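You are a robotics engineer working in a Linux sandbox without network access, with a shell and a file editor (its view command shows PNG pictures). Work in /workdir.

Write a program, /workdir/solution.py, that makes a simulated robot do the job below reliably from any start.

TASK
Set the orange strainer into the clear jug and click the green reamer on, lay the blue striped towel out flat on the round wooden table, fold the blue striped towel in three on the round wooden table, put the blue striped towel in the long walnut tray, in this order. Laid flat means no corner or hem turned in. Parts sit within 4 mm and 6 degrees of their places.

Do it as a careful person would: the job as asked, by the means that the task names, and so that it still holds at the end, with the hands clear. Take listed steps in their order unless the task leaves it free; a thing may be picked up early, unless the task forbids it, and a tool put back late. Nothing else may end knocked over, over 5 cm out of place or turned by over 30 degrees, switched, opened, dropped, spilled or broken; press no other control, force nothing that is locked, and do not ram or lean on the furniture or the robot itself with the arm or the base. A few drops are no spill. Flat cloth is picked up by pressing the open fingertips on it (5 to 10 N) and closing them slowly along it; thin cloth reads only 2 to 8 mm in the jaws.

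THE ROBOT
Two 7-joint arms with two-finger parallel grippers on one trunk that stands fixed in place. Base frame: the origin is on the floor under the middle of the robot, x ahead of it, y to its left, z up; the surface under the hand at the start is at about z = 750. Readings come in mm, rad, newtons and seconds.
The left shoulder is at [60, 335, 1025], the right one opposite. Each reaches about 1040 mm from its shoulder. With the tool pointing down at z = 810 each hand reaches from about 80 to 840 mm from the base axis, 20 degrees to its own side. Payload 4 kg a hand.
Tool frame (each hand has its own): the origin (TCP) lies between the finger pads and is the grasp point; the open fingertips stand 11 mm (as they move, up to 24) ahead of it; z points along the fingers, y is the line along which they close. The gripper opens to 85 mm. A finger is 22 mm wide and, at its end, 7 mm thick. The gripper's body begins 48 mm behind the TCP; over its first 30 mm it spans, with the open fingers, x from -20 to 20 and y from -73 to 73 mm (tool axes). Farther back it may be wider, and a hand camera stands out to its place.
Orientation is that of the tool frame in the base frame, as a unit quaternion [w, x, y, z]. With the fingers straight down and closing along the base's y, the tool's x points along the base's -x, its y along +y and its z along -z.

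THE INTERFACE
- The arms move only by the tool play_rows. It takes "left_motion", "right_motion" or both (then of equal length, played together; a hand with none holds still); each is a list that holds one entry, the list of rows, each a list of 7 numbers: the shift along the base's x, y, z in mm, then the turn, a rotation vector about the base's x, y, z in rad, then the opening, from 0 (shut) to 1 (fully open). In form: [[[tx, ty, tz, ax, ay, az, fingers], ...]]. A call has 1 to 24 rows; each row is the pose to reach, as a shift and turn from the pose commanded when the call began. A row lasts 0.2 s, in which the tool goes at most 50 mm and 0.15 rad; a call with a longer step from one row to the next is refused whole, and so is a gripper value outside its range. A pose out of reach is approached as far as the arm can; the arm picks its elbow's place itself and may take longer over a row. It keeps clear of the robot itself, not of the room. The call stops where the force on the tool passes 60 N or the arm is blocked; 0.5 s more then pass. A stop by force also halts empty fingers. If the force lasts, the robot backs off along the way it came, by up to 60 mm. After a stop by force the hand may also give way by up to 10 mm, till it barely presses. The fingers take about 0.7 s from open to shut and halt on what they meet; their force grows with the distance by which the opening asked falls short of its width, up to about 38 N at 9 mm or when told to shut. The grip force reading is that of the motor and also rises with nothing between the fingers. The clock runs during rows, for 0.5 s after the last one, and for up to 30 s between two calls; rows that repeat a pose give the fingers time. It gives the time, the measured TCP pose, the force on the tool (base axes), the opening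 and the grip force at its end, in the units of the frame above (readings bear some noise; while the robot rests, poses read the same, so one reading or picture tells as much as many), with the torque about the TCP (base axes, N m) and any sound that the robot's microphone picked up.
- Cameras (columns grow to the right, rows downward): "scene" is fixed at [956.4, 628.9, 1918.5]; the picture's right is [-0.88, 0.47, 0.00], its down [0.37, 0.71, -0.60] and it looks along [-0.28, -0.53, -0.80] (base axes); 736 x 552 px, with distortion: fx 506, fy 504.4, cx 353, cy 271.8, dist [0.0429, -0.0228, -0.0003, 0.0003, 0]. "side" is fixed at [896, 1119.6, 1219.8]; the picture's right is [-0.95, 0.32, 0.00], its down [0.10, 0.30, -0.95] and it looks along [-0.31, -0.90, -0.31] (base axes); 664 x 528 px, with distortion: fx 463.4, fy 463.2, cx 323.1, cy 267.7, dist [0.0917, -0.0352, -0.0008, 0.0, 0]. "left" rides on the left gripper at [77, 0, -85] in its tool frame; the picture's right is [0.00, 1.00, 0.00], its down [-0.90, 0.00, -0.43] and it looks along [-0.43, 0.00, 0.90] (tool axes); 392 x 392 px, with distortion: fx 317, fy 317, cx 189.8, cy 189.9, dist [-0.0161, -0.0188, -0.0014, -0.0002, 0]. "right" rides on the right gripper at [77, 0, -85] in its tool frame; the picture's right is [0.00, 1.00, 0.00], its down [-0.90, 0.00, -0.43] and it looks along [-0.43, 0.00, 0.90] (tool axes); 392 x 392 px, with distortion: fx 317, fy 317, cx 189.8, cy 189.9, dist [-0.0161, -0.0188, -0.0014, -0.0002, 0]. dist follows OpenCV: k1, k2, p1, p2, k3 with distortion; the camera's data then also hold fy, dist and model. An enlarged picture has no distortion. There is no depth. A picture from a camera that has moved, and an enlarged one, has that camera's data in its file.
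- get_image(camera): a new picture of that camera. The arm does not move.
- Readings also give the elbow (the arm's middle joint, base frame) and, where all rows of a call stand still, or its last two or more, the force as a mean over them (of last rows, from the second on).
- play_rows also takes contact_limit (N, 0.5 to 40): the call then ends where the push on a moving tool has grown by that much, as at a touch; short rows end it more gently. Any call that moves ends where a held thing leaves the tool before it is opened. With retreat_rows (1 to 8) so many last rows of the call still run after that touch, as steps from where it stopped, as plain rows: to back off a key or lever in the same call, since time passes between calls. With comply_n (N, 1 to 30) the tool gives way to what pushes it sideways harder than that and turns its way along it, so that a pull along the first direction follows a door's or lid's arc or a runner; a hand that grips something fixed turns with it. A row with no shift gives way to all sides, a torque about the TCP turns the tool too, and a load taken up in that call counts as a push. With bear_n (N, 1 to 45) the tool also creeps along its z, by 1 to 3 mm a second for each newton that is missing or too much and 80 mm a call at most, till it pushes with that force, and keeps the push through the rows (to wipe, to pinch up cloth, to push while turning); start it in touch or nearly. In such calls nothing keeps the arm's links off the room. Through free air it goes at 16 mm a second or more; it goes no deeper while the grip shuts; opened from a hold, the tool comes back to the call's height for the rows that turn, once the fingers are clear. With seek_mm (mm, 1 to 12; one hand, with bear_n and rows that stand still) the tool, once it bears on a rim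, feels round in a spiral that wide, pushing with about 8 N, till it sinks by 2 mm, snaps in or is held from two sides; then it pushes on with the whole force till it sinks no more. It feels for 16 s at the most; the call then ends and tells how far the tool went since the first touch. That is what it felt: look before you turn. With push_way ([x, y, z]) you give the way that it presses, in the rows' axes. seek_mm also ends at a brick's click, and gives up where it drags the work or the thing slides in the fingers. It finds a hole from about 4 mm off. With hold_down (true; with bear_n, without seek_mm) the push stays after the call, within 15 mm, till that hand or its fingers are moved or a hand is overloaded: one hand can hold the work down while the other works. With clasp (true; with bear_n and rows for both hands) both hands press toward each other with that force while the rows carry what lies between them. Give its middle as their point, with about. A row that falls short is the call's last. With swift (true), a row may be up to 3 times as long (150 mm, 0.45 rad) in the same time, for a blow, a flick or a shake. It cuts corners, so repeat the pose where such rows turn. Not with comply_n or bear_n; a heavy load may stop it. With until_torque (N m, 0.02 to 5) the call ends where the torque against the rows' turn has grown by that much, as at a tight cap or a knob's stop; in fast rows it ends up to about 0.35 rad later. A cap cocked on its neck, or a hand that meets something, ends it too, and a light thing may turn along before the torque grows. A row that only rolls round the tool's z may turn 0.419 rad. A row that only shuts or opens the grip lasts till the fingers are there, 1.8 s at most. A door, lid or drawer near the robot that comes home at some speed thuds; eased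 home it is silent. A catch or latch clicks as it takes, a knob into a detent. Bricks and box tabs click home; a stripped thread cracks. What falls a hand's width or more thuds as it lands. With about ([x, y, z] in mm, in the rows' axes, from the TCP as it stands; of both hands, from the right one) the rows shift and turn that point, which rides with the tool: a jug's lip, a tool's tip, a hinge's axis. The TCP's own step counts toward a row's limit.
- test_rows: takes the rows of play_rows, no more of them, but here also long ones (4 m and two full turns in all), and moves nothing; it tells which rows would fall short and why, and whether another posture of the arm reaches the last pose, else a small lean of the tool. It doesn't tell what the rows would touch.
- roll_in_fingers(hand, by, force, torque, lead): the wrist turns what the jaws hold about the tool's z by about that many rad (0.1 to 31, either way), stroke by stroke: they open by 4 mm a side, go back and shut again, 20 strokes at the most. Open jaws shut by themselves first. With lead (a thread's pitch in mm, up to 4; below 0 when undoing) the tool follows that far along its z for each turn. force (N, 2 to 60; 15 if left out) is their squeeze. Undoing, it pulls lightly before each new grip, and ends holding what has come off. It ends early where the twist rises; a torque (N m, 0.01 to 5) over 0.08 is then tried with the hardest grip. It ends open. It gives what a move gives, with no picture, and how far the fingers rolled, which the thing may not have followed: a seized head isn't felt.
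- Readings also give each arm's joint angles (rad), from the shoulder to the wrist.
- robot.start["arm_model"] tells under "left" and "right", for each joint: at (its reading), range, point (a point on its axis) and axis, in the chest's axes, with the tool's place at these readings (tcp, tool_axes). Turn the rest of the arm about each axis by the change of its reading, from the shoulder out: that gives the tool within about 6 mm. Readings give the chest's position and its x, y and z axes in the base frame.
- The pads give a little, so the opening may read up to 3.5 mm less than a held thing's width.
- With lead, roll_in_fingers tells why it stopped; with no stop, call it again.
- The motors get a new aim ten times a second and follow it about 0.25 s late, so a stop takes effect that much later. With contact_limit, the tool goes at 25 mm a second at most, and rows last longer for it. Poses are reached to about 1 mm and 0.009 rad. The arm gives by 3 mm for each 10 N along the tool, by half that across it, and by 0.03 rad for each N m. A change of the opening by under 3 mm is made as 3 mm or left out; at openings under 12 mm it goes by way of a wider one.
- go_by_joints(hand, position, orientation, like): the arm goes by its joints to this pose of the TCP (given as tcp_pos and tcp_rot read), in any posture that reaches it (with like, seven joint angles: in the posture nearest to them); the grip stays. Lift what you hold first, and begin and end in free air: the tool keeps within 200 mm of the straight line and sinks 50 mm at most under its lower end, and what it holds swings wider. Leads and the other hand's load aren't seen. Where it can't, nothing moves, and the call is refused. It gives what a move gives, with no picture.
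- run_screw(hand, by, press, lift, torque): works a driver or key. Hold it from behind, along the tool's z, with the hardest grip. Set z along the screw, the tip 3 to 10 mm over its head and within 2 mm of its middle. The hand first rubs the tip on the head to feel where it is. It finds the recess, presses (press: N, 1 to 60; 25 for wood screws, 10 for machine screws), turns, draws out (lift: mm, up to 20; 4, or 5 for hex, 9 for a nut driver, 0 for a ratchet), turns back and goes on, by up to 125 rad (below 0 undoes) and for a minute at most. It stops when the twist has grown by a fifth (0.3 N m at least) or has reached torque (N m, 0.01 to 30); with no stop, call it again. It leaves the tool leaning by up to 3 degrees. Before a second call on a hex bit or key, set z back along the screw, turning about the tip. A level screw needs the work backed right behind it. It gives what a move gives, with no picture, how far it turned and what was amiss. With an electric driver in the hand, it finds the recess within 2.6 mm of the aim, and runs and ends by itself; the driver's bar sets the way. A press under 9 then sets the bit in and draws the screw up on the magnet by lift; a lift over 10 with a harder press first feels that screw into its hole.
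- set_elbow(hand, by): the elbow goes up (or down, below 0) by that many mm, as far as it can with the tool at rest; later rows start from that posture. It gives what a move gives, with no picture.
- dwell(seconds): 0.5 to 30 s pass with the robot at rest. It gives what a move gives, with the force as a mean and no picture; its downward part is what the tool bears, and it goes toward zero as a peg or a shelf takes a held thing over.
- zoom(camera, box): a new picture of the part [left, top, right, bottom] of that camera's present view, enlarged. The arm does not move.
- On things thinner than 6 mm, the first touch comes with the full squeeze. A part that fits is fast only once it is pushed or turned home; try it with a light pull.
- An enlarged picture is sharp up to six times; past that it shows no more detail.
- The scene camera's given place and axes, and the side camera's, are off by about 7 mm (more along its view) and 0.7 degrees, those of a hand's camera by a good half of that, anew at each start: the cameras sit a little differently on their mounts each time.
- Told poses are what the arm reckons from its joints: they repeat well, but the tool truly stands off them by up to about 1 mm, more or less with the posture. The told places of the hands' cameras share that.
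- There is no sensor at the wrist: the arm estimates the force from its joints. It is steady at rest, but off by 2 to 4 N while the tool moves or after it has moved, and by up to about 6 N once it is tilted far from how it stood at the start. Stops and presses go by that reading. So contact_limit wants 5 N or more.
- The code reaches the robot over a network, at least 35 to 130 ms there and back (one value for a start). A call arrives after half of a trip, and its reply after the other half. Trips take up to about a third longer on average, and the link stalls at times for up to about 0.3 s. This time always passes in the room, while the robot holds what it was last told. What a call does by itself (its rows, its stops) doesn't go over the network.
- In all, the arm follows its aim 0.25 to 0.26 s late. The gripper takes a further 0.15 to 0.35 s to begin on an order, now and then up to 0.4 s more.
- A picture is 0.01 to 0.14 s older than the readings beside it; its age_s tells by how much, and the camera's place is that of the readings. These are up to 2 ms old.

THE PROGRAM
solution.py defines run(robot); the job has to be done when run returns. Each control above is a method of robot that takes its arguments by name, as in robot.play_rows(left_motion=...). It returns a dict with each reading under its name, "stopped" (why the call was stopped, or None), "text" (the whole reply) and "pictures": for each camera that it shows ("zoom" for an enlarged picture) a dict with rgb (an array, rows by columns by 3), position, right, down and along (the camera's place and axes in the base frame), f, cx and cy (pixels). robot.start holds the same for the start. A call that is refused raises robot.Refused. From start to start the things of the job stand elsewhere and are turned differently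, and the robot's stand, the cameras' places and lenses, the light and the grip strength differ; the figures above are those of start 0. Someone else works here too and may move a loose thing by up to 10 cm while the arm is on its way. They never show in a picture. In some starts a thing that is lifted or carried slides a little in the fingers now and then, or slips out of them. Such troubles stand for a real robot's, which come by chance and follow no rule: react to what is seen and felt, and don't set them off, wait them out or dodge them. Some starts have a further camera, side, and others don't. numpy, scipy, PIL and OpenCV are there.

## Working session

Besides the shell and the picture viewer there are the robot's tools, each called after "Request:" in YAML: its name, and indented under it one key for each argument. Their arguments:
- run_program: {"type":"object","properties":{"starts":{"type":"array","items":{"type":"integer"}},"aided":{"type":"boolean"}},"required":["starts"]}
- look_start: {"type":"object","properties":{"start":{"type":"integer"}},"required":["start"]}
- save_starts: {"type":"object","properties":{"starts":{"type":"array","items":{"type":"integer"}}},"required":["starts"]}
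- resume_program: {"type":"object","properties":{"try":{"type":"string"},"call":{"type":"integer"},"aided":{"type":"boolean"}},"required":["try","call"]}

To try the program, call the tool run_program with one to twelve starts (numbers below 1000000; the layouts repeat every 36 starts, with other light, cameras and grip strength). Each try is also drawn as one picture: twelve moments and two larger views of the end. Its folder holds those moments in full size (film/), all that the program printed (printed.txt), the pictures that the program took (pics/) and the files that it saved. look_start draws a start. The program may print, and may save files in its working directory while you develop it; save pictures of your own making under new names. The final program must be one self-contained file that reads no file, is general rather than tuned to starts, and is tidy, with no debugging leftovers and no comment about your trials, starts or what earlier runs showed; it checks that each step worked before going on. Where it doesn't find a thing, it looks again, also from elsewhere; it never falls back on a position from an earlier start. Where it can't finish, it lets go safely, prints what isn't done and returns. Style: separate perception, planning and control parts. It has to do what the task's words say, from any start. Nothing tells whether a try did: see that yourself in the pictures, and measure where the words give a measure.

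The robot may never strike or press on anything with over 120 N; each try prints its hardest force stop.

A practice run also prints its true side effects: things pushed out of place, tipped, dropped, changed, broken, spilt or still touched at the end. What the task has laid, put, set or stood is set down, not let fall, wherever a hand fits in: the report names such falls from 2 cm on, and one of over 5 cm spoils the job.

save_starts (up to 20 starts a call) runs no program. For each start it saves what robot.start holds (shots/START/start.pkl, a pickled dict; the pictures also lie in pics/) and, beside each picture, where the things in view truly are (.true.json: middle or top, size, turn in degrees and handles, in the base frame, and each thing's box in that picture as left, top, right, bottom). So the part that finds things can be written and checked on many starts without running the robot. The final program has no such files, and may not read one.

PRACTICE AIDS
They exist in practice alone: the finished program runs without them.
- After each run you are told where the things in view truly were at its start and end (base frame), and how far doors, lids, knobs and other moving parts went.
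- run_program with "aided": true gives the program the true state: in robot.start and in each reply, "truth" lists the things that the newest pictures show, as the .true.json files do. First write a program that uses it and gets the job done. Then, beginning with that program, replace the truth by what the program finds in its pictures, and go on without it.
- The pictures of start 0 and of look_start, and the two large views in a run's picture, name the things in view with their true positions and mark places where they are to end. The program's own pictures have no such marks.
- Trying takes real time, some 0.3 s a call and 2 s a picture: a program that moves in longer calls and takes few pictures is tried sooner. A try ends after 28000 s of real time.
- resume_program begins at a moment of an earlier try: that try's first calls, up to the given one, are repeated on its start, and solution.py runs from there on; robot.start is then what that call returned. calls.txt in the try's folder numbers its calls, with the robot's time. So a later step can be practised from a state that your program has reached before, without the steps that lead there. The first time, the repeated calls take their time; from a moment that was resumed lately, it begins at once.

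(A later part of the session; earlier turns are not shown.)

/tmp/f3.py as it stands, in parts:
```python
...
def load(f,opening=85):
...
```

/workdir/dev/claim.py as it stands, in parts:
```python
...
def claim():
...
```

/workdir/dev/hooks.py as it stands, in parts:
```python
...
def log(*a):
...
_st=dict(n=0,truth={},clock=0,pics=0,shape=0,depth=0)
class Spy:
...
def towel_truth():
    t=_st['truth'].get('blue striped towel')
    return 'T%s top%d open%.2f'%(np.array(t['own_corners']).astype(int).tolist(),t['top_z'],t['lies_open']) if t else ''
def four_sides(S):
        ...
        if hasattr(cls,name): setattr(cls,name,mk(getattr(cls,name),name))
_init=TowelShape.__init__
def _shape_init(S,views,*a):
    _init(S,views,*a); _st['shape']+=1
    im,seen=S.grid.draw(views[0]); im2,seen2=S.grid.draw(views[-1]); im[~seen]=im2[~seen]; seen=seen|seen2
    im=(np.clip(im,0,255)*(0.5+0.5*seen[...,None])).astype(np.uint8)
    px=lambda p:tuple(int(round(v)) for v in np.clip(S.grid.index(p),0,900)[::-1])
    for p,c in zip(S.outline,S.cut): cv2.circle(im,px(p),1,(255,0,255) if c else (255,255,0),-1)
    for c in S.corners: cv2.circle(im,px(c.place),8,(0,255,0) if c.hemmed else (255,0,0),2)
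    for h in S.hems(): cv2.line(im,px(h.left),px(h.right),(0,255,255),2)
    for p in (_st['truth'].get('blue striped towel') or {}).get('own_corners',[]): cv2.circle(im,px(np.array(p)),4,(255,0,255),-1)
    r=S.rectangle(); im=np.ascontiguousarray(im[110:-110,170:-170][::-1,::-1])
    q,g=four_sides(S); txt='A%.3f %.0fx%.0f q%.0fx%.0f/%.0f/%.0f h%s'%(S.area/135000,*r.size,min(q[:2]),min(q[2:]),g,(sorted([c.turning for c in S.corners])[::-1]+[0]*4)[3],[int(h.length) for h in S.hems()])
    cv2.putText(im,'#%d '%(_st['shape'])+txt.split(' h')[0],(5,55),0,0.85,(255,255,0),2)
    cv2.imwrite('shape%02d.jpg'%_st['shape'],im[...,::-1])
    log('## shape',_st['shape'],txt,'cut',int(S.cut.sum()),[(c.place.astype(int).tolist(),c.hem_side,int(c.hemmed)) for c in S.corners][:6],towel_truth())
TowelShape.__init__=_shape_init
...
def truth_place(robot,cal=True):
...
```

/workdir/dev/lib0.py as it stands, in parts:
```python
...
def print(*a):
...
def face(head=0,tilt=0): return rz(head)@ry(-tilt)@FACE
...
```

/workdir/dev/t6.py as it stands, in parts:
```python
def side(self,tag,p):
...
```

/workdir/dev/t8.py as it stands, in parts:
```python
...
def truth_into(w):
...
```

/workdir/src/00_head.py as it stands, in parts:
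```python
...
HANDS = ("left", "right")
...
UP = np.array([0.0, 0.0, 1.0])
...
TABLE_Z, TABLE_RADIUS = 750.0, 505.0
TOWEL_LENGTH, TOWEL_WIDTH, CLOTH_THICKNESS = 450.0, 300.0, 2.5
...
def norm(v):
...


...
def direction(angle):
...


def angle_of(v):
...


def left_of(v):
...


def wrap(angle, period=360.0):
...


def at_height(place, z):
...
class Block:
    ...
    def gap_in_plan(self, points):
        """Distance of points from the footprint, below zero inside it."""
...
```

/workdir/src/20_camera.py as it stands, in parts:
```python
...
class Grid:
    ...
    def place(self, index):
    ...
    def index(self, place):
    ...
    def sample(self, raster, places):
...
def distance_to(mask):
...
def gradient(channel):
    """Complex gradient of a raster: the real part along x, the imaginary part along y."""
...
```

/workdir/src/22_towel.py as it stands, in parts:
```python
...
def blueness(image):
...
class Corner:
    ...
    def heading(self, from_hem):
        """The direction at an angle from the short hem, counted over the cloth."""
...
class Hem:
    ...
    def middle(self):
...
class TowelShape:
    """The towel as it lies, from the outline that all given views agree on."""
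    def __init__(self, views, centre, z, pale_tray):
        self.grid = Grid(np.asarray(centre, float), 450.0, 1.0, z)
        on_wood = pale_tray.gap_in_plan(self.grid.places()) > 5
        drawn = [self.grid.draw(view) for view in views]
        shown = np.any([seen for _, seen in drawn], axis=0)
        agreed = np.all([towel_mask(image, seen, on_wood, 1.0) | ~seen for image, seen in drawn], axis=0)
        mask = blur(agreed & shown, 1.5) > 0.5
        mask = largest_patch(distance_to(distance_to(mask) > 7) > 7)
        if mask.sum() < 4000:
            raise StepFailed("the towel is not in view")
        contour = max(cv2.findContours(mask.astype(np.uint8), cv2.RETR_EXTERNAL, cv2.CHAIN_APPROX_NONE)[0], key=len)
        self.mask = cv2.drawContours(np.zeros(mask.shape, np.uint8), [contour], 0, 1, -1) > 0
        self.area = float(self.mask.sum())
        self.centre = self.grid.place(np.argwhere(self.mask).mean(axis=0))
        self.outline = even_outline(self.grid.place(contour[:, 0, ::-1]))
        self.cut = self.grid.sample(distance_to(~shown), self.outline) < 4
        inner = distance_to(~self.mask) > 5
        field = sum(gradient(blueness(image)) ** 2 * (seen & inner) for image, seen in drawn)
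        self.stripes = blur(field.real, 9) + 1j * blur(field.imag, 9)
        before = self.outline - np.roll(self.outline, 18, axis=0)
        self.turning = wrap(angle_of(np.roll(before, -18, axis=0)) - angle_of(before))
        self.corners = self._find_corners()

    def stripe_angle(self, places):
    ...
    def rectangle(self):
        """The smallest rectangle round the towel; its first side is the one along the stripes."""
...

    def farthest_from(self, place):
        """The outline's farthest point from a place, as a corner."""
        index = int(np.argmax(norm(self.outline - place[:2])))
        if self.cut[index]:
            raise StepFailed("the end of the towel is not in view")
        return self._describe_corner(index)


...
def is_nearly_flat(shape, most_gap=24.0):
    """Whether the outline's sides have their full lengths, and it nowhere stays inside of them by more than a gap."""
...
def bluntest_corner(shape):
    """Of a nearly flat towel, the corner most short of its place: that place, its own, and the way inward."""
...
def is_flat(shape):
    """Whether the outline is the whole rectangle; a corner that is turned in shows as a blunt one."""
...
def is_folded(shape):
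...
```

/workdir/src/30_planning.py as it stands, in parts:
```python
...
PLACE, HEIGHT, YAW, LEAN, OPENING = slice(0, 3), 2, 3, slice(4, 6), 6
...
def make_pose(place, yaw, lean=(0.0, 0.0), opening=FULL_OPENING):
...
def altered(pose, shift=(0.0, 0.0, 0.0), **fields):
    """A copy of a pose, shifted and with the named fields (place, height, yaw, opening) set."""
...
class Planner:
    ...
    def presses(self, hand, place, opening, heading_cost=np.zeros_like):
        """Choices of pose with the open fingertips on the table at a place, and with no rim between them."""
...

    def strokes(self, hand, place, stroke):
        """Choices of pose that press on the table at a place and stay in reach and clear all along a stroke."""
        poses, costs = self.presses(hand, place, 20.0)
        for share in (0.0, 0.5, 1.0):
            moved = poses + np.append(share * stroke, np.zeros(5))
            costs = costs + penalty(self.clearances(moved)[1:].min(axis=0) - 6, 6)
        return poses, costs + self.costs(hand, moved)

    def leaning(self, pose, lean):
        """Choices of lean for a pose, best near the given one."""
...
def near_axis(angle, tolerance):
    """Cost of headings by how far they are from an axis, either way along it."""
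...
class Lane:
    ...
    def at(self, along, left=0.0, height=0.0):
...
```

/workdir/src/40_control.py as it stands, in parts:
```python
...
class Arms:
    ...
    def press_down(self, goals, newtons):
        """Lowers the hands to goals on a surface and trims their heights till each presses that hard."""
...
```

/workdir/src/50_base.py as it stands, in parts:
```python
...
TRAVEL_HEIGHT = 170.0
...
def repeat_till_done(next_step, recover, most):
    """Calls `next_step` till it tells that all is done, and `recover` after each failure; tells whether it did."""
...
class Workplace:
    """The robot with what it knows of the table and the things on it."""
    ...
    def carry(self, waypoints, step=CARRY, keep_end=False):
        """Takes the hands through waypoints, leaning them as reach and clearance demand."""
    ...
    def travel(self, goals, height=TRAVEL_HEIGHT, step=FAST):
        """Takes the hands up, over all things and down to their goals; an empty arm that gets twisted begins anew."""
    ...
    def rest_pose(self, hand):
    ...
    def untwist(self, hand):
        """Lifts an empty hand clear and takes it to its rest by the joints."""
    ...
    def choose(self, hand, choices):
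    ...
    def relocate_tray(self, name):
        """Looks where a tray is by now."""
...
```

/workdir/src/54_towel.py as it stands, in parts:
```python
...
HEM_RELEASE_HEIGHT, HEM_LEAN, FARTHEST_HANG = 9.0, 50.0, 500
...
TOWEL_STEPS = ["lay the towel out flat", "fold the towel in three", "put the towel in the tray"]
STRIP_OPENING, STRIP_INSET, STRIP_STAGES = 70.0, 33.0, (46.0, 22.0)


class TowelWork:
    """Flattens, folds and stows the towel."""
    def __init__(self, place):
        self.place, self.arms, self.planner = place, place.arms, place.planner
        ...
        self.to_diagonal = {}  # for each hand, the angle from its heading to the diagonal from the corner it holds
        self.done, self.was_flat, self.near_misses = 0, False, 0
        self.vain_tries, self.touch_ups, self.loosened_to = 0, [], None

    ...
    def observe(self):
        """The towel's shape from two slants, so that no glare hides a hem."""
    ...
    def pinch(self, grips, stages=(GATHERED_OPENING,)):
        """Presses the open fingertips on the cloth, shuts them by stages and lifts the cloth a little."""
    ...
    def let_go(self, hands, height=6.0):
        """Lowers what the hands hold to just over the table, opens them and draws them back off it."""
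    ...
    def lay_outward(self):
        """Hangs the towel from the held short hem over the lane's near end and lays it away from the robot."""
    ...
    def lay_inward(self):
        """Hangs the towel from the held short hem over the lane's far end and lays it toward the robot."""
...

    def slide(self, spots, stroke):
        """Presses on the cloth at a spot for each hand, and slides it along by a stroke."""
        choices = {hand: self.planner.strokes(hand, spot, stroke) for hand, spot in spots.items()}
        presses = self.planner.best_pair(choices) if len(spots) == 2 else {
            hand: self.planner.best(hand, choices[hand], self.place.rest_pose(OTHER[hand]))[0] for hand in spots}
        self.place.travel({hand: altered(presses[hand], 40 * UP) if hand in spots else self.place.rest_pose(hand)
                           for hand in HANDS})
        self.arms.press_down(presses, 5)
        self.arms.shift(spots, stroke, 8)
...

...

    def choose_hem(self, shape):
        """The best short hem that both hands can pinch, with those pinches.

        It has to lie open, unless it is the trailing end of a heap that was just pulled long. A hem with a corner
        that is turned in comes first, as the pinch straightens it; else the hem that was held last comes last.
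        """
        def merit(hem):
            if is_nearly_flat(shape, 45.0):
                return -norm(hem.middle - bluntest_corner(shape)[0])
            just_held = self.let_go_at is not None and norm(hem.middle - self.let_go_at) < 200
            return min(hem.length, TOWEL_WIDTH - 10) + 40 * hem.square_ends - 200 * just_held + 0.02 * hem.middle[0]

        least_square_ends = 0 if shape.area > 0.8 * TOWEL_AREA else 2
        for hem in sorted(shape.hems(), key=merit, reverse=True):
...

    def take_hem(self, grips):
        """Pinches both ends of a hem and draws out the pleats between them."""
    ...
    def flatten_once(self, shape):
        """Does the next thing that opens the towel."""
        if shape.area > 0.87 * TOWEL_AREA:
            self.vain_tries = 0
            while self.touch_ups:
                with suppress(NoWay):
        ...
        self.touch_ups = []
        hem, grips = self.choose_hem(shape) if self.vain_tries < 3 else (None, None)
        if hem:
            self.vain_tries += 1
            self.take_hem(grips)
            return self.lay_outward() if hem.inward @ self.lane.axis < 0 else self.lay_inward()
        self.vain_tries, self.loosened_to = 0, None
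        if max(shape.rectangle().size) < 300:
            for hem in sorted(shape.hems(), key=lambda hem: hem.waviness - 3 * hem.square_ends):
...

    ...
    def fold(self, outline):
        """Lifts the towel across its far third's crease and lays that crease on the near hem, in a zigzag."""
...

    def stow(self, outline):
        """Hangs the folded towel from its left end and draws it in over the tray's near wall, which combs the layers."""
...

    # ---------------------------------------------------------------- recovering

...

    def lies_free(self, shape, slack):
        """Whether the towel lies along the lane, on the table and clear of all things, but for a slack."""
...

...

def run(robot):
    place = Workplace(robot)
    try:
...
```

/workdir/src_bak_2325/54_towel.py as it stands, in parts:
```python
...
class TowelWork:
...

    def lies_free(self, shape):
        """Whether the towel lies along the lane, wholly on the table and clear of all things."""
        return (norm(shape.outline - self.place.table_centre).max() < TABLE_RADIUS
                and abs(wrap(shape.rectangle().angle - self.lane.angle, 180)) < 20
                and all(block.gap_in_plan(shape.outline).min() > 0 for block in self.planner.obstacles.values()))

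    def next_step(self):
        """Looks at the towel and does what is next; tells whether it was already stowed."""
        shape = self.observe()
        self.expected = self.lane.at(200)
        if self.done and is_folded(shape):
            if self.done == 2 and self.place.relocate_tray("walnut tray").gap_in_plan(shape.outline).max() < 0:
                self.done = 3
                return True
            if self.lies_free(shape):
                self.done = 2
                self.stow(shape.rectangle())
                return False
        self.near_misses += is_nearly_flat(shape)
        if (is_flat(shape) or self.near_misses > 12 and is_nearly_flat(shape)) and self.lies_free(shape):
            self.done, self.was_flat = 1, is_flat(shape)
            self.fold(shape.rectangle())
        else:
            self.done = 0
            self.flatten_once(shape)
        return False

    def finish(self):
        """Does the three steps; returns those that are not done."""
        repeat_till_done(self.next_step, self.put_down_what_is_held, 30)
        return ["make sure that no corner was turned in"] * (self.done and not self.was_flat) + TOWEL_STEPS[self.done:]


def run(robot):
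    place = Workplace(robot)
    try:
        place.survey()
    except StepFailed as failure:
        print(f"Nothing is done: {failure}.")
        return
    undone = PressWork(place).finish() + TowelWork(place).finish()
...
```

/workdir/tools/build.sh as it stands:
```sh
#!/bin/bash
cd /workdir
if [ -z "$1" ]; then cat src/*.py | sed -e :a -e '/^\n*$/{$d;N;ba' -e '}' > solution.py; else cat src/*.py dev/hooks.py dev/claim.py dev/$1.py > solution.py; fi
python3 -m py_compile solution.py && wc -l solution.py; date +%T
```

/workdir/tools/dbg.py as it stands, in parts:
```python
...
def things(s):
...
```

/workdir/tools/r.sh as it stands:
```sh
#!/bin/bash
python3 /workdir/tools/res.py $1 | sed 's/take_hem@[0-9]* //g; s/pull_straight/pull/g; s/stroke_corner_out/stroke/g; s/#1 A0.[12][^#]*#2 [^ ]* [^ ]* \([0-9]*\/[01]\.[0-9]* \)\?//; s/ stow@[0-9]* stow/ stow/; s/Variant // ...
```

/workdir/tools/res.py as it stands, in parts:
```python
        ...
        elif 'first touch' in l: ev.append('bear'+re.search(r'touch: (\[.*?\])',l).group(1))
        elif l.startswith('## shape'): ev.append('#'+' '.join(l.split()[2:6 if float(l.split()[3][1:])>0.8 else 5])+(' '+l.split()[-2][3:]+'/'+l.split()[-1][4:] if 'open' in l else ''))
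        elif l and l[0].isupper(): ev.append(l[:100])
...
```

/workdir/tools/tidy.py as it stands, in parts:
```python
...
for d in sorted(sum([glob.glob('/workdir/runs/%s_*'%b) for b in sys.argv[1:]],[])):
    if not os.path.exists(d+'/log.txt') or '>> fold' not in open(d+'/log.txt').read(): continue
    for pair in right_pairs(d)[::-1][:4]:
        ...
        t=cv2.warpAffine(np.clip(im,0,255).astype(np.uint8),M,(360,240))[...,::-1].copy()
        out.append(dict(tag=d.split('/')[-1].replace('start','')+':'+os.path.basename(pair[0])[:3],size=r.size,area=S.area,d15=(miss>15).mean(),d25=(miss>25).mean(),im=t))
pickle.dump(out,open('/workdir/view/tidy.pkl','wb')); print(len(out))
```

```bash
cd /workdir; python3 - <<'E'
p='src/54_towel.py'; s=open(p).read()
a=s.index('    def stow(self, outline):'); b=s.index('    # ---------------------------------------------------------------- recovering')
s=s[:a]+'''    def lift_folded(self, shape):
        """Hangs the folded towel from its neater end; returns the angle from that end's way to the hand's heading."""
        outline = shape.rectangle()
        end = min((side * left_of(direction(outline.angle)) for side in (1, -1)),
                  key=lambda end: shape.disorder(end) - 0.004 * end.sum())
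        spot = outline.centre + (outline.size[1] / 2 - STRIP_INSET) * end
        self.pinch({"right": self.place.choose("right", self.planner.presses(
            "right", spot, STRIP_OPENING, near_axis(outline.angle, 8)))}, STRIP_STAGES)
        pose = self.arms.pose["right"]
        lifted = altered(pose, place=at_height(outline.centre + 30 * end, TABLE_Z + STRIP_HANG + 90))
        self.place.carry({"right": [altered(pose, (*(-30 * end), 110)), lifted]})
        return 90.0 * np.sign(wrap(outline.angle + wrap(pose[YAW] - outline.angle + 90, 360) // 180 * 180 - angle_of(end)))

    def stow(self, shape):
        """Draws the hanging, folded towel in over the tray's near wall, which combs its layers, and pats it down."""
        to_heading = self.lift_folded(shape)
        tray = self.place.relocate_tray("walnut tray")
        axis, wall, hang = direction(tray.angle), -tray.size[0] / 2, STRIP_HANG
        last = hang - TOWEL_WIDTH / 2 + 12
        stations = [(wall - 50, hang + 80), (wall - 50, hang + 10), (wall - 20, hang - 12), (wall + 50, hang - 55),
                    (wall + 165, hang - 140), (last - 25, 50), (last, 30)]
        way = [make_pose(at_height(tray.centre + along * axis, TABLE_Z + tray.wall + rise), tray.angle + to_heading,
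                         opening=0.0) for along, rise in stations]
        way[-1] = self.place.choose("right", self.planner.leaning(way[-1], HEM_LEAN * axis))
        self.expected = at_height(tray.centre, TABLE_Z)
        self.place.carry({"right": way}, 24, keep_end=True)
        self.let_go(["right"], 10.0)
        with suppress(NoWay):
            self.slide({"right": tray.centre + (TOWEL_WIDTH / 2 - 20) * axis}, 10 * axis, 50.0, near_axis(tray.angle, 10))

'''+s[b:]
s=s.replace("        return 90.0 * np.sign(wrap(outline.angle + wrap(pose[YAW] - outline.angle + 90, 360) // 180 * 180 - angle_of(end)))\n","        return 90.0 * np.sign(wrap(pose[YAW] - angle_of(end)))\n")
s=s.replace("STRIP_OPENING, STRIP_INSET, STRIP_STAGES = 70.0, 33.0, (46.0, 22.0)\n","""STRIP_OPENING, STRIP_INSET, STRIP_STAGES = 70.0, 33.0, (46.0, 22.0)
STRIP_HANG = TOWEL_WIDTH - STRIP_INSET - STRIP_OPENING / 2
MOST_RELAYS, MOST_STOWINGS, MOST_FOLDS = 7, 3, 3
""")
s=s.replace('''    def slide(self, spots, stroke):
        """Presses on the cloth at a spot for each hand, and slides it along by a stroke."""
        choices = {hand: self.planner.strokes(hand, spot, stroke) for hand, spot in spots.items()}
''','''    def slide(self, spots, stroke, opening=20.0, heading_cost=np.zeros_like):
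        """Presses on the cloth at a spot for each hand, and slides it along by a stroke."""
        choices = {hand: self.planner.strokes(hand, spot, stroke, opening, heading_cost) for hand, spot in spots.items()}
''')
s=s.replace('''        self.place.travel({hand: altered(presses[hand], 40 * UP) if hand in spots else self.place.rest_pose(hand)
                           for hand in HANDS})
        self.arms.press_down(presses, 5)''','''        self.place.travel({hand: altered(presses[hand], 45 * UP) if hand in spots else self.place.rest_pose(hand)
                           for hand in HANDS}, 90.0 if len(spots) == 1 and opening > 20 else TRAVEL_HEIGHT)
        self.arms.press_down(presses, 5)'''.replace(', 90.0 if len(spots) == 1 and opening > 20 else TRAVEL_HEIGHT',''))
s=s.replace('''    def choose_hem(self, shape):
        """The best short hem that both hands can pinch, with those pinches.

        It has to lie open, unless it is the trailing end of a heap that was just pulled long. A hem with a corner
        that is turned in comes first, as the pinch straightens it; else the hem that was held last comes last.
        """
        def merit(hem):
            if is_nearly_flat(shape, 45.0):
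                return -norm(hem.middle - bluntest_corner(shape)[0])
            just_held = self.let_go_at is not None and norm(hem.middle - self.let_go_at) < 200
            return min(hem.length, TOWEL_WIDTH - 10) + 40 * hem.square_ends - 200 * just_held + 0.02 * hem.middle[0]

''','''    def choose_hem(self, shape, near=None):
        """The best short hem that both hands can pinch, with those pinches.

        It has to lie open, unless it is the trailing end of a heap that was just pulled long. The one that is
        nearest to a given place comes first; with none given, the one that was held last comes last.
        """
        def merit(hem):
            if near is not None:
                return -norm(hem.middle - near)
            just_held = self.let_go_at is not None and norm(hem.middle - self.let_go_at) < 200
            return min(hem.length, TOWEL_WIDTH - 10) + 40 * hem.square_ends - 200 * just_held + 0.02 * hem.middle[0]

''')
s=s.replace('''        hem, grips = self.choose_hem(shape) if self.vain_tries < 3 else (None, None)
        if hem:
            self.vain_tries += 1
            self.take_hem(grips)
            return self.lay_outward() if hem.inward @ self.lane.axis < 0 else self.lay_inward()
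''','''        near, turn_over = None, False
        if is_nearly_flat(shape, 45.0):
            self.relays += 1
            turn_over, blunt = self.relays % 3 == 0, bluntest_corner(shape)[0]
            near = 2 * shape.centre - blunt if turn_over else blunt
        hem, grips = self.choose_hem(shape, near) if self.vain_tries < 3 else (None, None)
        if hem:
            self.vain_tries += 1
            self.take_hem(grips)
            way = 1 if (hem.inward @ self.lane.axis < 0) != turn_over else -1
            self.lay_outward() if way > 0 else self.lay_inward()
            if turn_over:
                self.touch_ups = []
            return None
''')
s=s.replace('''        """Does the next thing that opens the towel."""''','''        """Does the next thing that opens the towel.

        A pinch mostly straightens a corner that is turned under. If not, the towel is laid the other side up.
        """''')
a=s.index('    def lies_free(self, shape, slack):'); b=s.index('def run(robot):')
s=s[:a]+'''    def lies_free(self, shape):
        """Whether the towel lies along the lane, on the table and clear of all things."""
        return (norm(shape.outline - self.place.table_centre).max() < TABLE_RADIUS + 2
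                and abs(wrap(shape.rectangle().angle - self.lane.angle, 180)) < 20
                and all(block.gap_in_plan(shape.outline).min() > -2 for block in self.planner.obstacles.values()))

    def lies_in_tray(self, shape):
        return self.place.relocate_tray("walnut tray").gap_in_plan(shape.outline).max() < 0

    def next_step(self):
        """Looks at the towel and does what is next; tells whether nothing was left to do."""
        shape = self.observe()
        self.expected = self.lane.at(200)
        if self.done and is_folded(shape):
            self.done = 3 if self.stowings and self.lies_in_tray(shape) else 2
            self.is_neat = shape.disorder() < MOST_DISORDER
            if self.done == 3 and (self.is_neat or (self.stowings, self.folds) == (MOST_STOWINGS, MOST_FOLDS)):
                return True
            if self.stowings < MOST_STOWINGS:
                self.done, self.stowings = 2, self.stowings + 1
                self.stow(shape)
                return False
        if (is_flat(shape) or self.relays >= MOST_RELAYS and is_nearly_flat(shape)) and self.lies_free(shape):
            self.done, self.was_flat = 1, is_flat(shape)
            self.stowings, self.folds = 0, min(self.folds + 1, MOST_FOLDS)
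            with suppress(NoWay):
                self.fold(shape.rectangle())
                return False
        self.done = 0
        self.flatten_once(shape)
        return False

    def finish(self):
        """Does the three steps; returns those that are not done."""
        repeat_till_done(self.next_step, self.put_down_what_is_held, 70)
        flaws = [("turn out every corner before folding", self.done and not self.was_flat),
                 ("straighten the folded towel's top layer", self.done == 3 and not self.is_neat)]
        return [flaw for flaw, is_there in flaws if is_there] + TOWEL_STEPS[self.done:]


'''+s[b:]
s=s.replace("        self.done, self.was_flat, self.near_misses = 0, False, 0\n","        self.done, self.was_flat, self.is_neat = 0, False, False\n        self.relays, self.folds, self.stowings = 0, 0, 0\n")
s=s.replace("MOST_RELAYS, MOST_STOWINGS, MOST_FOLDS = 7, 3, 3\n","MOST_RELAYS, MOST_STOWINGS, MOST_FOLDS = 7, 3, 3\nMOST_DISORDER = 0.025\n")
open(p,'w').write(s)
p='src/30_planning.py'; s=open(p).read()
s=s.replace('''    def strokes(self, hand, place, stroke):''','''    def strokes(self, hand, place, stroke, opening, heading_cost):''').replace("self.presses(hand, place, 20.0)","self.presses(hand, place, opening, heading_cost)")
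open(p,'w').write(s)
p='src/22_towel.py'; s=open(p).read()
s=s.replace('''    def farthest_from(self, place):''','''    def disorder(self, end=None):
        """The share of the area whose stripes run askew; with `end`, of those only the ones toward that side."""
        places = self.grid.places()[distance_to(~self.mask) > 8]
        askew = np.abs(wrap(self.stripe_angle(places) - self.rectangle().angle, 180)) > (25 if end is None else 15)
        return float(np.mean(askew if end is None else askew & ((places - self.centre) @ end > 0)))

    def farthest_from(self, place):''')
open(p,'w').write(s)
p='dev/hooks.py'; s=open(p).read()
s=s.replace("log('## shape',_st['shape'],txt,","txt+=' d%.3f'%S.disorder()\n    log('## shape',_st['shape'],txt,")
s=s.replace("""    return 'T%s top%d open%.2f'%(np.array(t['own_corners']).astype(int).tolist(),t['top_z'],t['lies_open']) if t else ''""","""    if not t: return ''
    c=np.array(t['own_corners']); return 'T%s S%s top%d open%.2f'%(c.astype(int).tolist(),','.join('%d'%v for v in norm((c-np.roll(c,-1,axis=0))[:,:2])),t['top_z'],t['lies_open'])""")
open(p,'w').write(s)
p='tools/res.py'; s=open(p).read()
s=s.replace("""+(' '+l.split()[-2][3:]""","""+(' '+re.search(r' (d0\\.\\d+)',l).group(1) if ' d0.' in l and 0.27<float(l.split()[3][1:])<0.42 and len(ev)>6 else '')+(' '+l.split()[-3] if ' S' in l and float(l.split()[3][1:])>0.9 else '')+(' '+l.split()[-2][3:]""")
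open(p,'w').write(s)
E
cat > dev/t9.py <<'E'
def run(robot):
    robot=Spy(robot); w=truth_place(robot,False); tw=TowelWork(w); tw.done,tw.stowings,tw.folds,tw.was_flat=2,1,1,True
    tw.expected=at_height(w.planner.obstacles['walnut tray'].centre,750); t0=_st['clock']
    def step():
        if _st['clock']>t0+LIMIT: tw.observe(); log('STOP'); return True
        return tw.next_step()
    repeat_till_done(step,tw.put_down_what_is_held,14); log('DONE',tw.done,_st['clock'])
LIMIT=150
E
tools/build.sh t9; tail -3 runs/066_start1/calls.txt; tail -2 runs/061_start16/calls.txt;  tail -2 runs/061_start24/calls.txt; tail -2 runs/059_start0/calls.txt; grep -n "## shape" runs/061_start{16,24}/log.txt runs/059_start0/log.txt | cut -c1-110 | tail -30
```

```text
2049 solution.py
01:48:39
102 233.7 s play_rows
103 233.8 s get_image
104 234.0 s zoom
102 237.4 s get_image
103 237.5 s zoom
108 268.9 s get_image
109 269.1 s zoom
96 237.3 s play_rows
97 237.3 s get_image
runs/061_start16/log.txt:20:## shape 1 A0.234 238x197 q222x142/53/77 h[136] cut 0 [([475, -405], 1, 0), ([486,
runs/061_start16/log.txt:36:## shape 2 A0.544 442x214 q415x196/77/72 h[184, 160] cut 0 [([528, -432], 1, 1), (
runs/061_start16/log.txt:60:## shape 3 A0.975 447x300 q444x294/10/70 h[297, 289] cut 0 [([384, -520], 1, 0), (
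runs/061_start16/log.txt:77:## shape 4 A0.329 151x310 q139x305/9/61 h[305, 305] cut 0 [([381, -531], 1, 1), ([
runs/061_start16/log.txt:99:## shape 5 A0.341 160x305 q152x299/16/67 h[305, 303] cut 0 [([588, -749], -1, 1), 
runs/061_start16/log.txt:110:## shape 6 A0.345 159x306 q152x300/15/67 h[307, 307] cut 0 [([593, -747], -1, 1),
runs/061_start24/log.txt:19:## shape 1 A0.223 235x192 q219x142/56/73 h[195, 133] cut 0 [([525, -209], 1, 0), (
runs/061_start24/log.txt:35:## shape 2 A0.544 445x210 q413x206/64/73 h[169, 152] cut 0 [([576, -229], 1, 1), (
runs/061_start24/log.txt:59:## shape 3 A0.956 444x298 q433x293/7/70 h[295, 289] cut 0 [([436, -322], 1, 1), ([
runs/061_start24/log.txt:67:## shape 4 A0.965 449x297 q440x292/7/62 h[292, 292] cut 0 [([476, -326], 1, 1), ([
runs/061_start24/log.txt:85:## shape 5 A0.323 149x319 q138x296/29/73 h[308, 292] cut 0 [([471, -325], 1, 1), (
runs/061_start24/log.txt:107:## shape 6 A0.313 160x307 q148x275/30/77 h[300, 282] cut 0 [([622, -513], -1, 0),
runs/061_start24/log.txt:116:## shape 7 A0.328 159x314 q149x305/26/57 h[298] cut 0 [([626, -510], -1, 0), ([66
runs/059_start0/log.txt:19:## shape 1 A0.229 241x194 q232x141/56/79 h[138] cut 0 [([436, -332], 1, 0), ([550, 
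runs/059_start0/log.txt:35:## shape 2 A0.528 453x211 q401x196/78/74 h[175, 156] cut 0 [([477, -336], 1, 1), ([
runs/059_start0/log.txt:59:## shape 3 A0.948 443x298 q431x292/19/40 h[292, 279] cut 0 [([328, -403], 1, 0), ([
runs/059_start0/log.txt:67:## shape 4 A0.961 449x296 q440x293/6/76 h[292, 287] cut 0 [([365, -409], 1, 1), ([8
runs/059_start0/log.txt:83:## shape 5 A0.321 153x304 q139x299/6/60 h[303, 300] cut 0 [([359, -427], 1, 1), ([5
runs/059_start0/log.txt:105:## shape 6 A0.287 146x295 q143x246/12/73 h[294, 245] cut 0 [([533, -623], -1, 0), 
```

Request:
resume_program:
  try: "066_start1"
  call: 103
  aided: true

```text
start 1: the program ran to its end; ended at 309 s after 33 calls; force stops 0; side effects: none; picture: runs/068_start1/film.png
truly, at the start (base frame, mm): press jug middle [516.0, 59.0, 784.0], turned -90.0 degrees; press strainer middle [601.0, 59.0, 767.0], turned -90.0 degrees; reamer middle [556.0, 144.0, 776.0], turned -90.0 degrees; blue striped towel middle [486.0, -168.0, 770.0], its own corners [[376.0, -125.0, 756.0], [385.0, -233.0, 753.0], [514.0, -195.0, 780.0], [583.0, -105.0, 751.0]], 24% lying open; round wooden table top [733.0, -181.0, 750.0], turned -90.0 degrees; long walnut tray inside top [621.0, -456.0, 755.0], turned -90.0 degrees; press tray middle [556.0, 99.0, 756.0], turned -90.0 degrees; long walnut tray middle [621.0, -456.0, 762.0], turned -90.0 degrees
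truly, at the end (base frame, mm): press jug middle [516.0, 59.0, 784.0], turned -90.0 degrees; press strainer middle [601.0, 59.0, 767.0], turned -90.0 degrees; reamer middle [556.0, 144.0, 776.0], turned -90.0 degrees; blue striped towel middle [636.0, -446.0, 759.0], its own corners [[512.0, -505.0, 756.0], [776.0, -470.0, 756.0], [770.0, -474.0, 768.0], [483.0, -463.0, 766.0]], 36% lying open; round wooden table top [733.0, -181.0, 750.0], turned -90.0 degrees; long walnut tray inside top [621.0, -456.0, 755.0], turned -90.0 degrees; long walnut tray middle [621.0, -456.0, 762.0], turned -90.0 degrees; press tray middle [556.0, 99.0, 756.0], turned -90.0 degrees
```

Request:
resume_program:
  try: "061_start16"
  call: 102
  aided: true

```text
start 16: the program ran to its end; ended at 315 s after 33 calls; force stops 0; side effects: none; picture: runs/069_start16/film.png
truly, at the start (base frame, mm): press jug middle [616.0, -141.0, 784.0], turned -90.0 degrees; press strainer middle [701.0, -141.0, 767.0], turned -90.0 degrees; reamer middle [656.0, -56.0, 776.0], turned -90.0 degrees; blue striped towel middle [586.0, -368.0, 770.0], its own corners [[476.0, -325.0, 756.0], [485.0, -433.0, 753.0], [614.0, -395.0, 780.0], [683.0, -305.0, 751.0]], 24% lying open; round wooden table top [833.0, -381.0, 750.0], turned -90.0 degrees; long walnut tray inside top [721.0, -656.0, 755.0], turned -90.0 degrees; press tray middle [656.0, -101.0, 756.0], turned -90.0 degrees
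truly, at the end (base frame, mm): press jug middle [616.0, -141.0, 784.0], turned -90.0 degrees; press strainer middle [701.0, -141.0, 767.0], turned -90.0 degrees; reamer middle [656.0, -56.0, 776.0], turned -90.0 degrees; blue striped towel middle [730.0, -666.0, 759.0], its own corners [[579.0, -732.0, 756.0], [875.0, -725.0, 756.0], [885.0, -603.0, 756.0], [594.0, -600.0, 770.0]], 35% lying open; round wooden table top [833.0, -381.0, 750.0], turned -90.0 degrees; long walnut tray inside top [721.0, -656.0, 755.0], turned -90.0 degrees; long walnut tray middle [721.0, -656.0, 762.0], turned -90.0 degrees; checked napkin middle [348.0, 536.0, 619.0], its own corners [[449.0, 600.0, 601.0], [445.0, 515.0, 601.0], [367.0, 398.0, 601.0], [273.0, 579.0, 605.0]], 29% lying open
```

Request:
resume_program:
  try: "061_start24"
  call: 108
  aided: true

```text
start 24: the program ran to its end; ended at 347 s after 33 calls; force stops 0; side effects: none; picture: runs/070_start24/film.png
truly, at the start (base frame, mm): press jug middle [666.0, 59.0, 784.0], turned -90.0 degrees; press strainer middle [751.0, 59.0, 767.0], turned -90.0 degrees; reamer middle [706.0, 144.0, 776.0], turned -90.0 degrees; blue striped towel middle [636.0, -168.0, 770.0], its own corners [[526.0, -125.0, 756.0], [535.0, -233.0, 753.0], [664.0, -195.0, 780.0], [733.0, -105.0, 751.0]], 24% lying open; round wooden table top [883.0, -181.0, 750.0], turned -90.0 degrees; long walnut tray inside top [771.0, -456.0, 755.0], turned -90.0 degrees; press tray middle [706.0, 99.0, 756.0], turned -90.0 degrees
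truly, at the end (base frame, mm): press jug middle [666.0, 59.0, 784.0], turned -90.0 degrees; press strainer middle [751.0, 59.0, 767.0], turned -90.0 degrees; reamer middle [706.0, 144.0, 776.0], turned -90.0 degrees; blue striped towel middle [788.0, -472.0, 759.0], its own corners [[630.0, -526.0, 756.0], [925.0, -511.0, 756.0], [944.0, -405.0, 756.0], [659.0, -400.0, 757.0]], 37% lying open; round wooden table top [883.0, -181.0, 750.0], turned -90.0 degrees; long walnut tray inside top [771.0, -456.0, 755.0], turned -90.0 degrees; long walnut tray middle [771.0, -456.0, 762.0], turned -90.0 degrees
```

```bash
cd /workdir; python3 tools/crops.py 6 260 068_1:1,2 069_16:1,2 070_24:1,2; for r in 068 069 070; do grep -h "## shape\|FAILED\|DONE" runs/${r}_*/log.txt | cut -c1-70; done
```

```text
## shape 1 A0.341 163x320 q147x294/42/69 h[287, 288] d0.058 cut 0 [([4
## shape 2 A0.352 169x309 q153x292/20/75 h[302, 273] d0.000 cut 0 [([4
DONE 3 309.3
## shape 1 A0.347 159x307 q153x301/15/71 h[307, 305] d0.056 cut 0 [([5
## shape 2 A0.335 158x311 q145x290/20/46 h[322, 306] d0.003 cut 0 [([5
DONE 3 314.8
## shape 1 A0.331 161x318 q151x309/25/68 h[311] d0.065 cut 0 [([661, -
## shape 2 A0.355 165x321 q152x303/19/48 h[321, 293] d0.000 cut 0 [([6
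DONE 3 347.1
```

View /workdir/view/e.jpg

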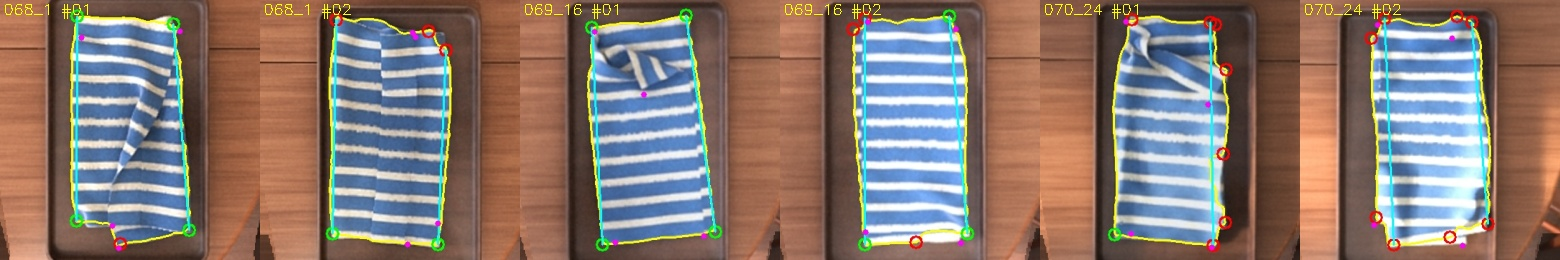

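```bash
cd /workdir; python3 - <<'E'
p='src/22_towel.py'; s=open(p).read()
s=s.replace('''        field = sum(gradient(blueness(image)) ** 2 * (seen & inner) for image, seen in drawn)
''','''        self.slopes = [gradient(blueness(image)) * (seen & inner) for image, seen in drawn]
        field = sum(slope ** 2 for slope in self.slopes)
''')
s=s.replace('''    def farthest_from(self, place):''','''    def seam_share(self):
        """Of a folded towel, the share of its length along which an edge breaks the stripes well inside the top face."""
        box = self.rectangle()
        across, along = np.meshgrid(*(np.arange(margin - size / 2, size / 2 - margin)
                                      for size, margin in zip(box.size, (32, 15))))
        places = box.centre + across[..., None] * direction(box.angle) + along[..., None] * direction(box.angle + 90)
        ratios = []
        for slope in self.slopes:
            slope = self.grid.sample(slope, places) * np.exp(-1j * np.radians(box.angle))
            breaks = cv2.GaussianBlur(slope.real ** 2, (0, 0), 1.5, sigmaY=10)
            ratios.append(breaks.max(axis=1) / max(np.mean(slope.imag ** 2), 1e-9))
        self.ratios = np.max(ratios, axis=0)
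        return float(np.mean(self.ratios > 0.3))

    def farthest_from(self, place):''')
open(p,'w').write(s)
p='tools/tidy.py'; s=open(p).read()
s=s.replace("d25=(miss>25).mean(),","d25=(miss>25).mean(),seam=S.seam_share(),ratios=S.ratios,").replace("or '>> fold' not in open(d+'/log.txt').read()","or not re.search('>> fold|DONE 3',open(d+'/log.txt').read())")
open(p,'w').write(s)
E
time python3 tools/tidy.py 057 058 059 060 061 066 068 069 070
python3 - <<'E'
import pickle,cv2,numpy as np
o=pickle.load(open('/workdir/view/tidy.pkl','rb'))
for e in o: e['q']=np.percentile(e['ratios'],65)
o.sort(key=lambda e:-e['q'])
print(' '.join('%.2f'%e['q'] for e in o))
ims=[]
for e in o[:24]:
    t=cv2.resize(e['im'],(255,170),interpolation=cv2.INTER_AREA); cv2.putText(t,'%s q%.2f s%.2f d%.2f'%(e['tag'],e['q'],e['seam'],e['d25']),(2,12),0,0.42,(0,255,255),1); ims.append(t)
cv2.imwrite('/workdir/view/e.jpg',np.vstack([np.hstack(ims[i:i+6]) for i in range(0,len(ims),6)]))
E
```

```text
88
2.30 2.12 1.60 1.53 1.26 1.25 0.90 0.71 0.66 0.64 0.63 0.61 0.26 0.18 0.16 0.15 0.14 0.14 0.14 0.14 0.13 0.13 0.13 0.12 0.12 0.11 0.11 0.11 0.10 0.10 0.09 0.09 0.09 0.08 0.08 0.08 0.07 0.07 0.07 0.07 0.06 0.06 0.06 0.06 0.06 0.06 0.06 0.06 0.06 0.06 0.06 0.06 0.05 0.05 0.05 0.05 0.05 0.05 0.05 0.04 0.04 0.04 0.04 0.04 0.04 0.04 0.04 0.04 0.04 0.04 0.03 0.03 0.03 0.03 0.03 0.03 0.03 0.03 0.03 0.03 0.03 0.03 0.03 0.02 0.02 0.02 0.02 0.01
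real	0m36.954s
user	0m38.249s
sys	0m2.487s
```

View /workdir/view/e.jpg

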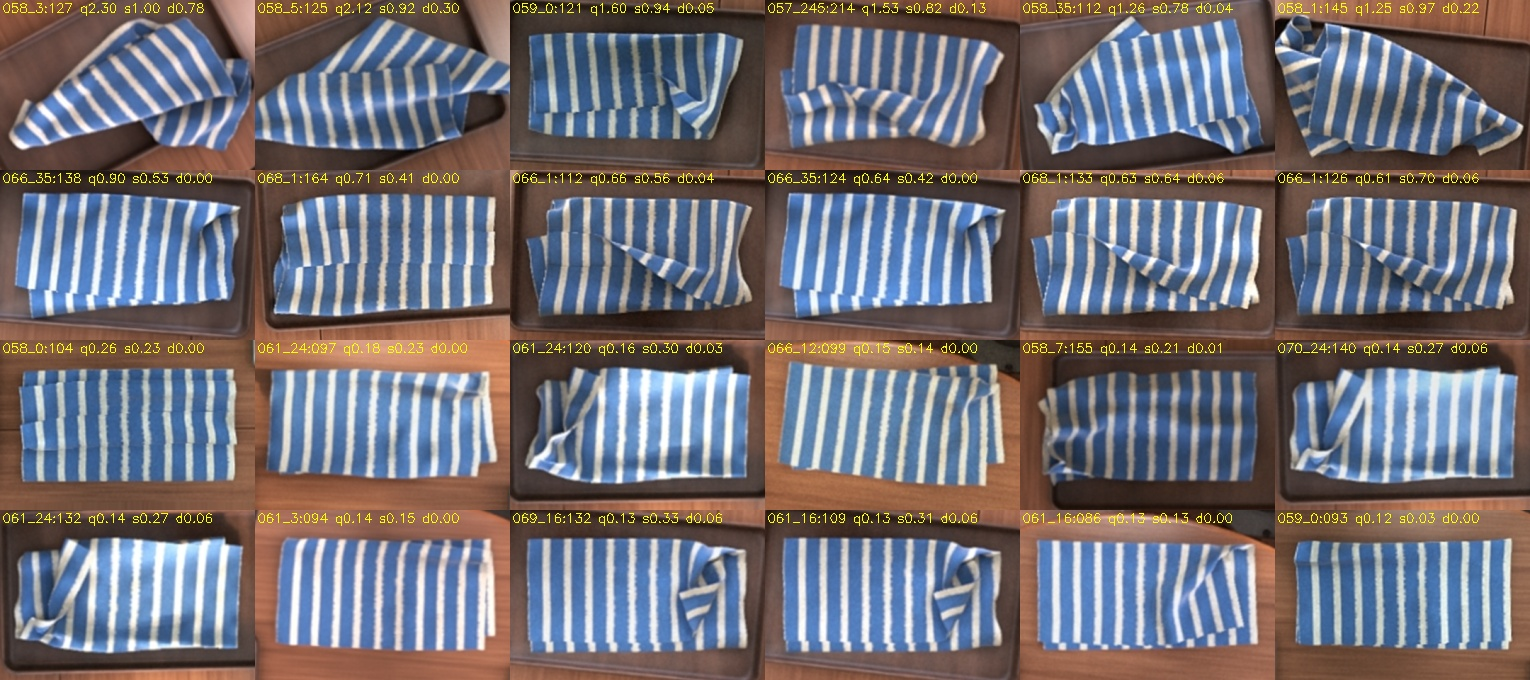

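```bash
cd /workdir; python3 - <<'E'
p='src/22_towel.py'; s=open(p).read()
s=s.replace('''    def seam_share(self):
        """Of a folded towel, the share of its length along which an edge breaks the stripes well inside the top face."""''','''    def has_seam(self):
        """Whether, along a third of a folded towel, the edge of a layer breaks the stripes well inside its top face."""''')
s=s.replace('''        self.ratios = np.max(ratios, axis=0)
        return float(np.mean(self.ratios > 0.3))
''','''        return np.mean(np.max(ratios, axis=0) > 0.22) > 0.35
''')
open(p,'w').write(s)
p='src/54_towel.py'; s=open(p).read()
s=s.replace('''        if self.done and is_folded(shape):
            self.done = 3 if self.stowings and self.lies_in_tray(shape) else 2
            self.is_neat = shape.disorder() < MOST_DISORDER
''','''        if self.done and is_folded(shape) and (self.folds == MOST_FOLDS or not shape.has_seam()):
            self.done = 3 if self.stowings and self.lies_in_tray(shape) else 2
            self.is_neat = shape.disorder() < MOST_DISORDER and not shape.has_seam()
''')
s=s.replace('''        self.done = 0
        self.flatten_once(shape)
        return False
''','''        if self.done and not is_nearly_flat(shape):
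            self.touch_ups, self.vain_tries = [], MOST_VAIN_TRIES  # the creases of a folded towel would pass for hems
        self.done = 0
        self.flatten_once(shape)
        return False
''')
s=s.replace("if self.vain_tries < 3 else","if self.vain_tries < MOST_VAIN_TRIES else").replace("MOST_RELAYS, MOST_STOWINGS, MOST_FOLDS = 7, 3, 3","MOST_VAIN_TRIES, MOST_RELAYS, MOST_STOWINGS, MOST_FOLDS = 3, 7, 3, 3")
s=s.replace("if max(shape.rectangle().size) < 300:","if max(shape.rectangle().size) < 280:")
open(p,'w').write(s)
p='dev/hooks.py'; s=open(p).read()
s=s.replace("txt+=' d%.3f'%S.disorder()","txt+=' d%.3f'%S.disorder()+('S' if is_folded(S) and _hs(S) else '')").replace("_init=TowelShape.__init__","_init=TowelShape.__init__; _hs=TowelShape.has_seam")
open(p,'w').write(s)
p='tools/res.py'; s=open(p).read()
s=s.replace(r"(d0\.\d+)",r"(d0\.\d+S?)")
open(p,'w').write(s)
E
cat > dev/t10.py <<'E'
VARIANTS=['flip','redo']
def run(robot):
    robot=Spy(robot); v=claim(); V=VARIANTS[v%len(VARIANTS)]; log('Variant',V)
    w=Workplace(robot)
    for h in HANDS: w.untwist(h)
    truth_into(w)
    tw=TowelWork(w); log('lane',tw.lane.origin-w.table_centre,tw.lane.angle)
    if V=='flip':
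        def first():
            del tw.lay_inward; tw.lay_outward(); tw.touch_ups=[]
        tw.lay_inward=first
    else:
        TowelShape.has_seam=lambda S: (tw.folds==1 and tw.stowings>0) or _hs(S)
    def step():
        if _st['clock']>(480 if V=='flip' else 760):
            tw.observe(); log('STOP'); return True
        return tw.next_step()
    repeat_till_done(step,tw.put_down_what_is_held,40); log('DONE',tw.done,_st['clock'])
E
sed -n '/^def truth_into/,$p' dev/t8.py >> dev/t10.py; rm -rf dev/claims; tools/build.sh t10; python3 - <<'E'
import re
print(min(float(m) for m in re.findall(r'## shape 1 A\S+ (\d+)x',''.join(open(f).read() for f in __import__('glob').glob('/workdir/runs/06[0-7]*/log.txt')))),max(float(m) for m in re.findall(r'## shape 1 A0.2\S+ (\d+)x',''.join(open(f).read() for f in __import__('glob').glob('/workdir/runs/06[0-7]*/log.txt')))))
E
```

```text
2081 solution.py
02:27:12
232.0 242.0
```

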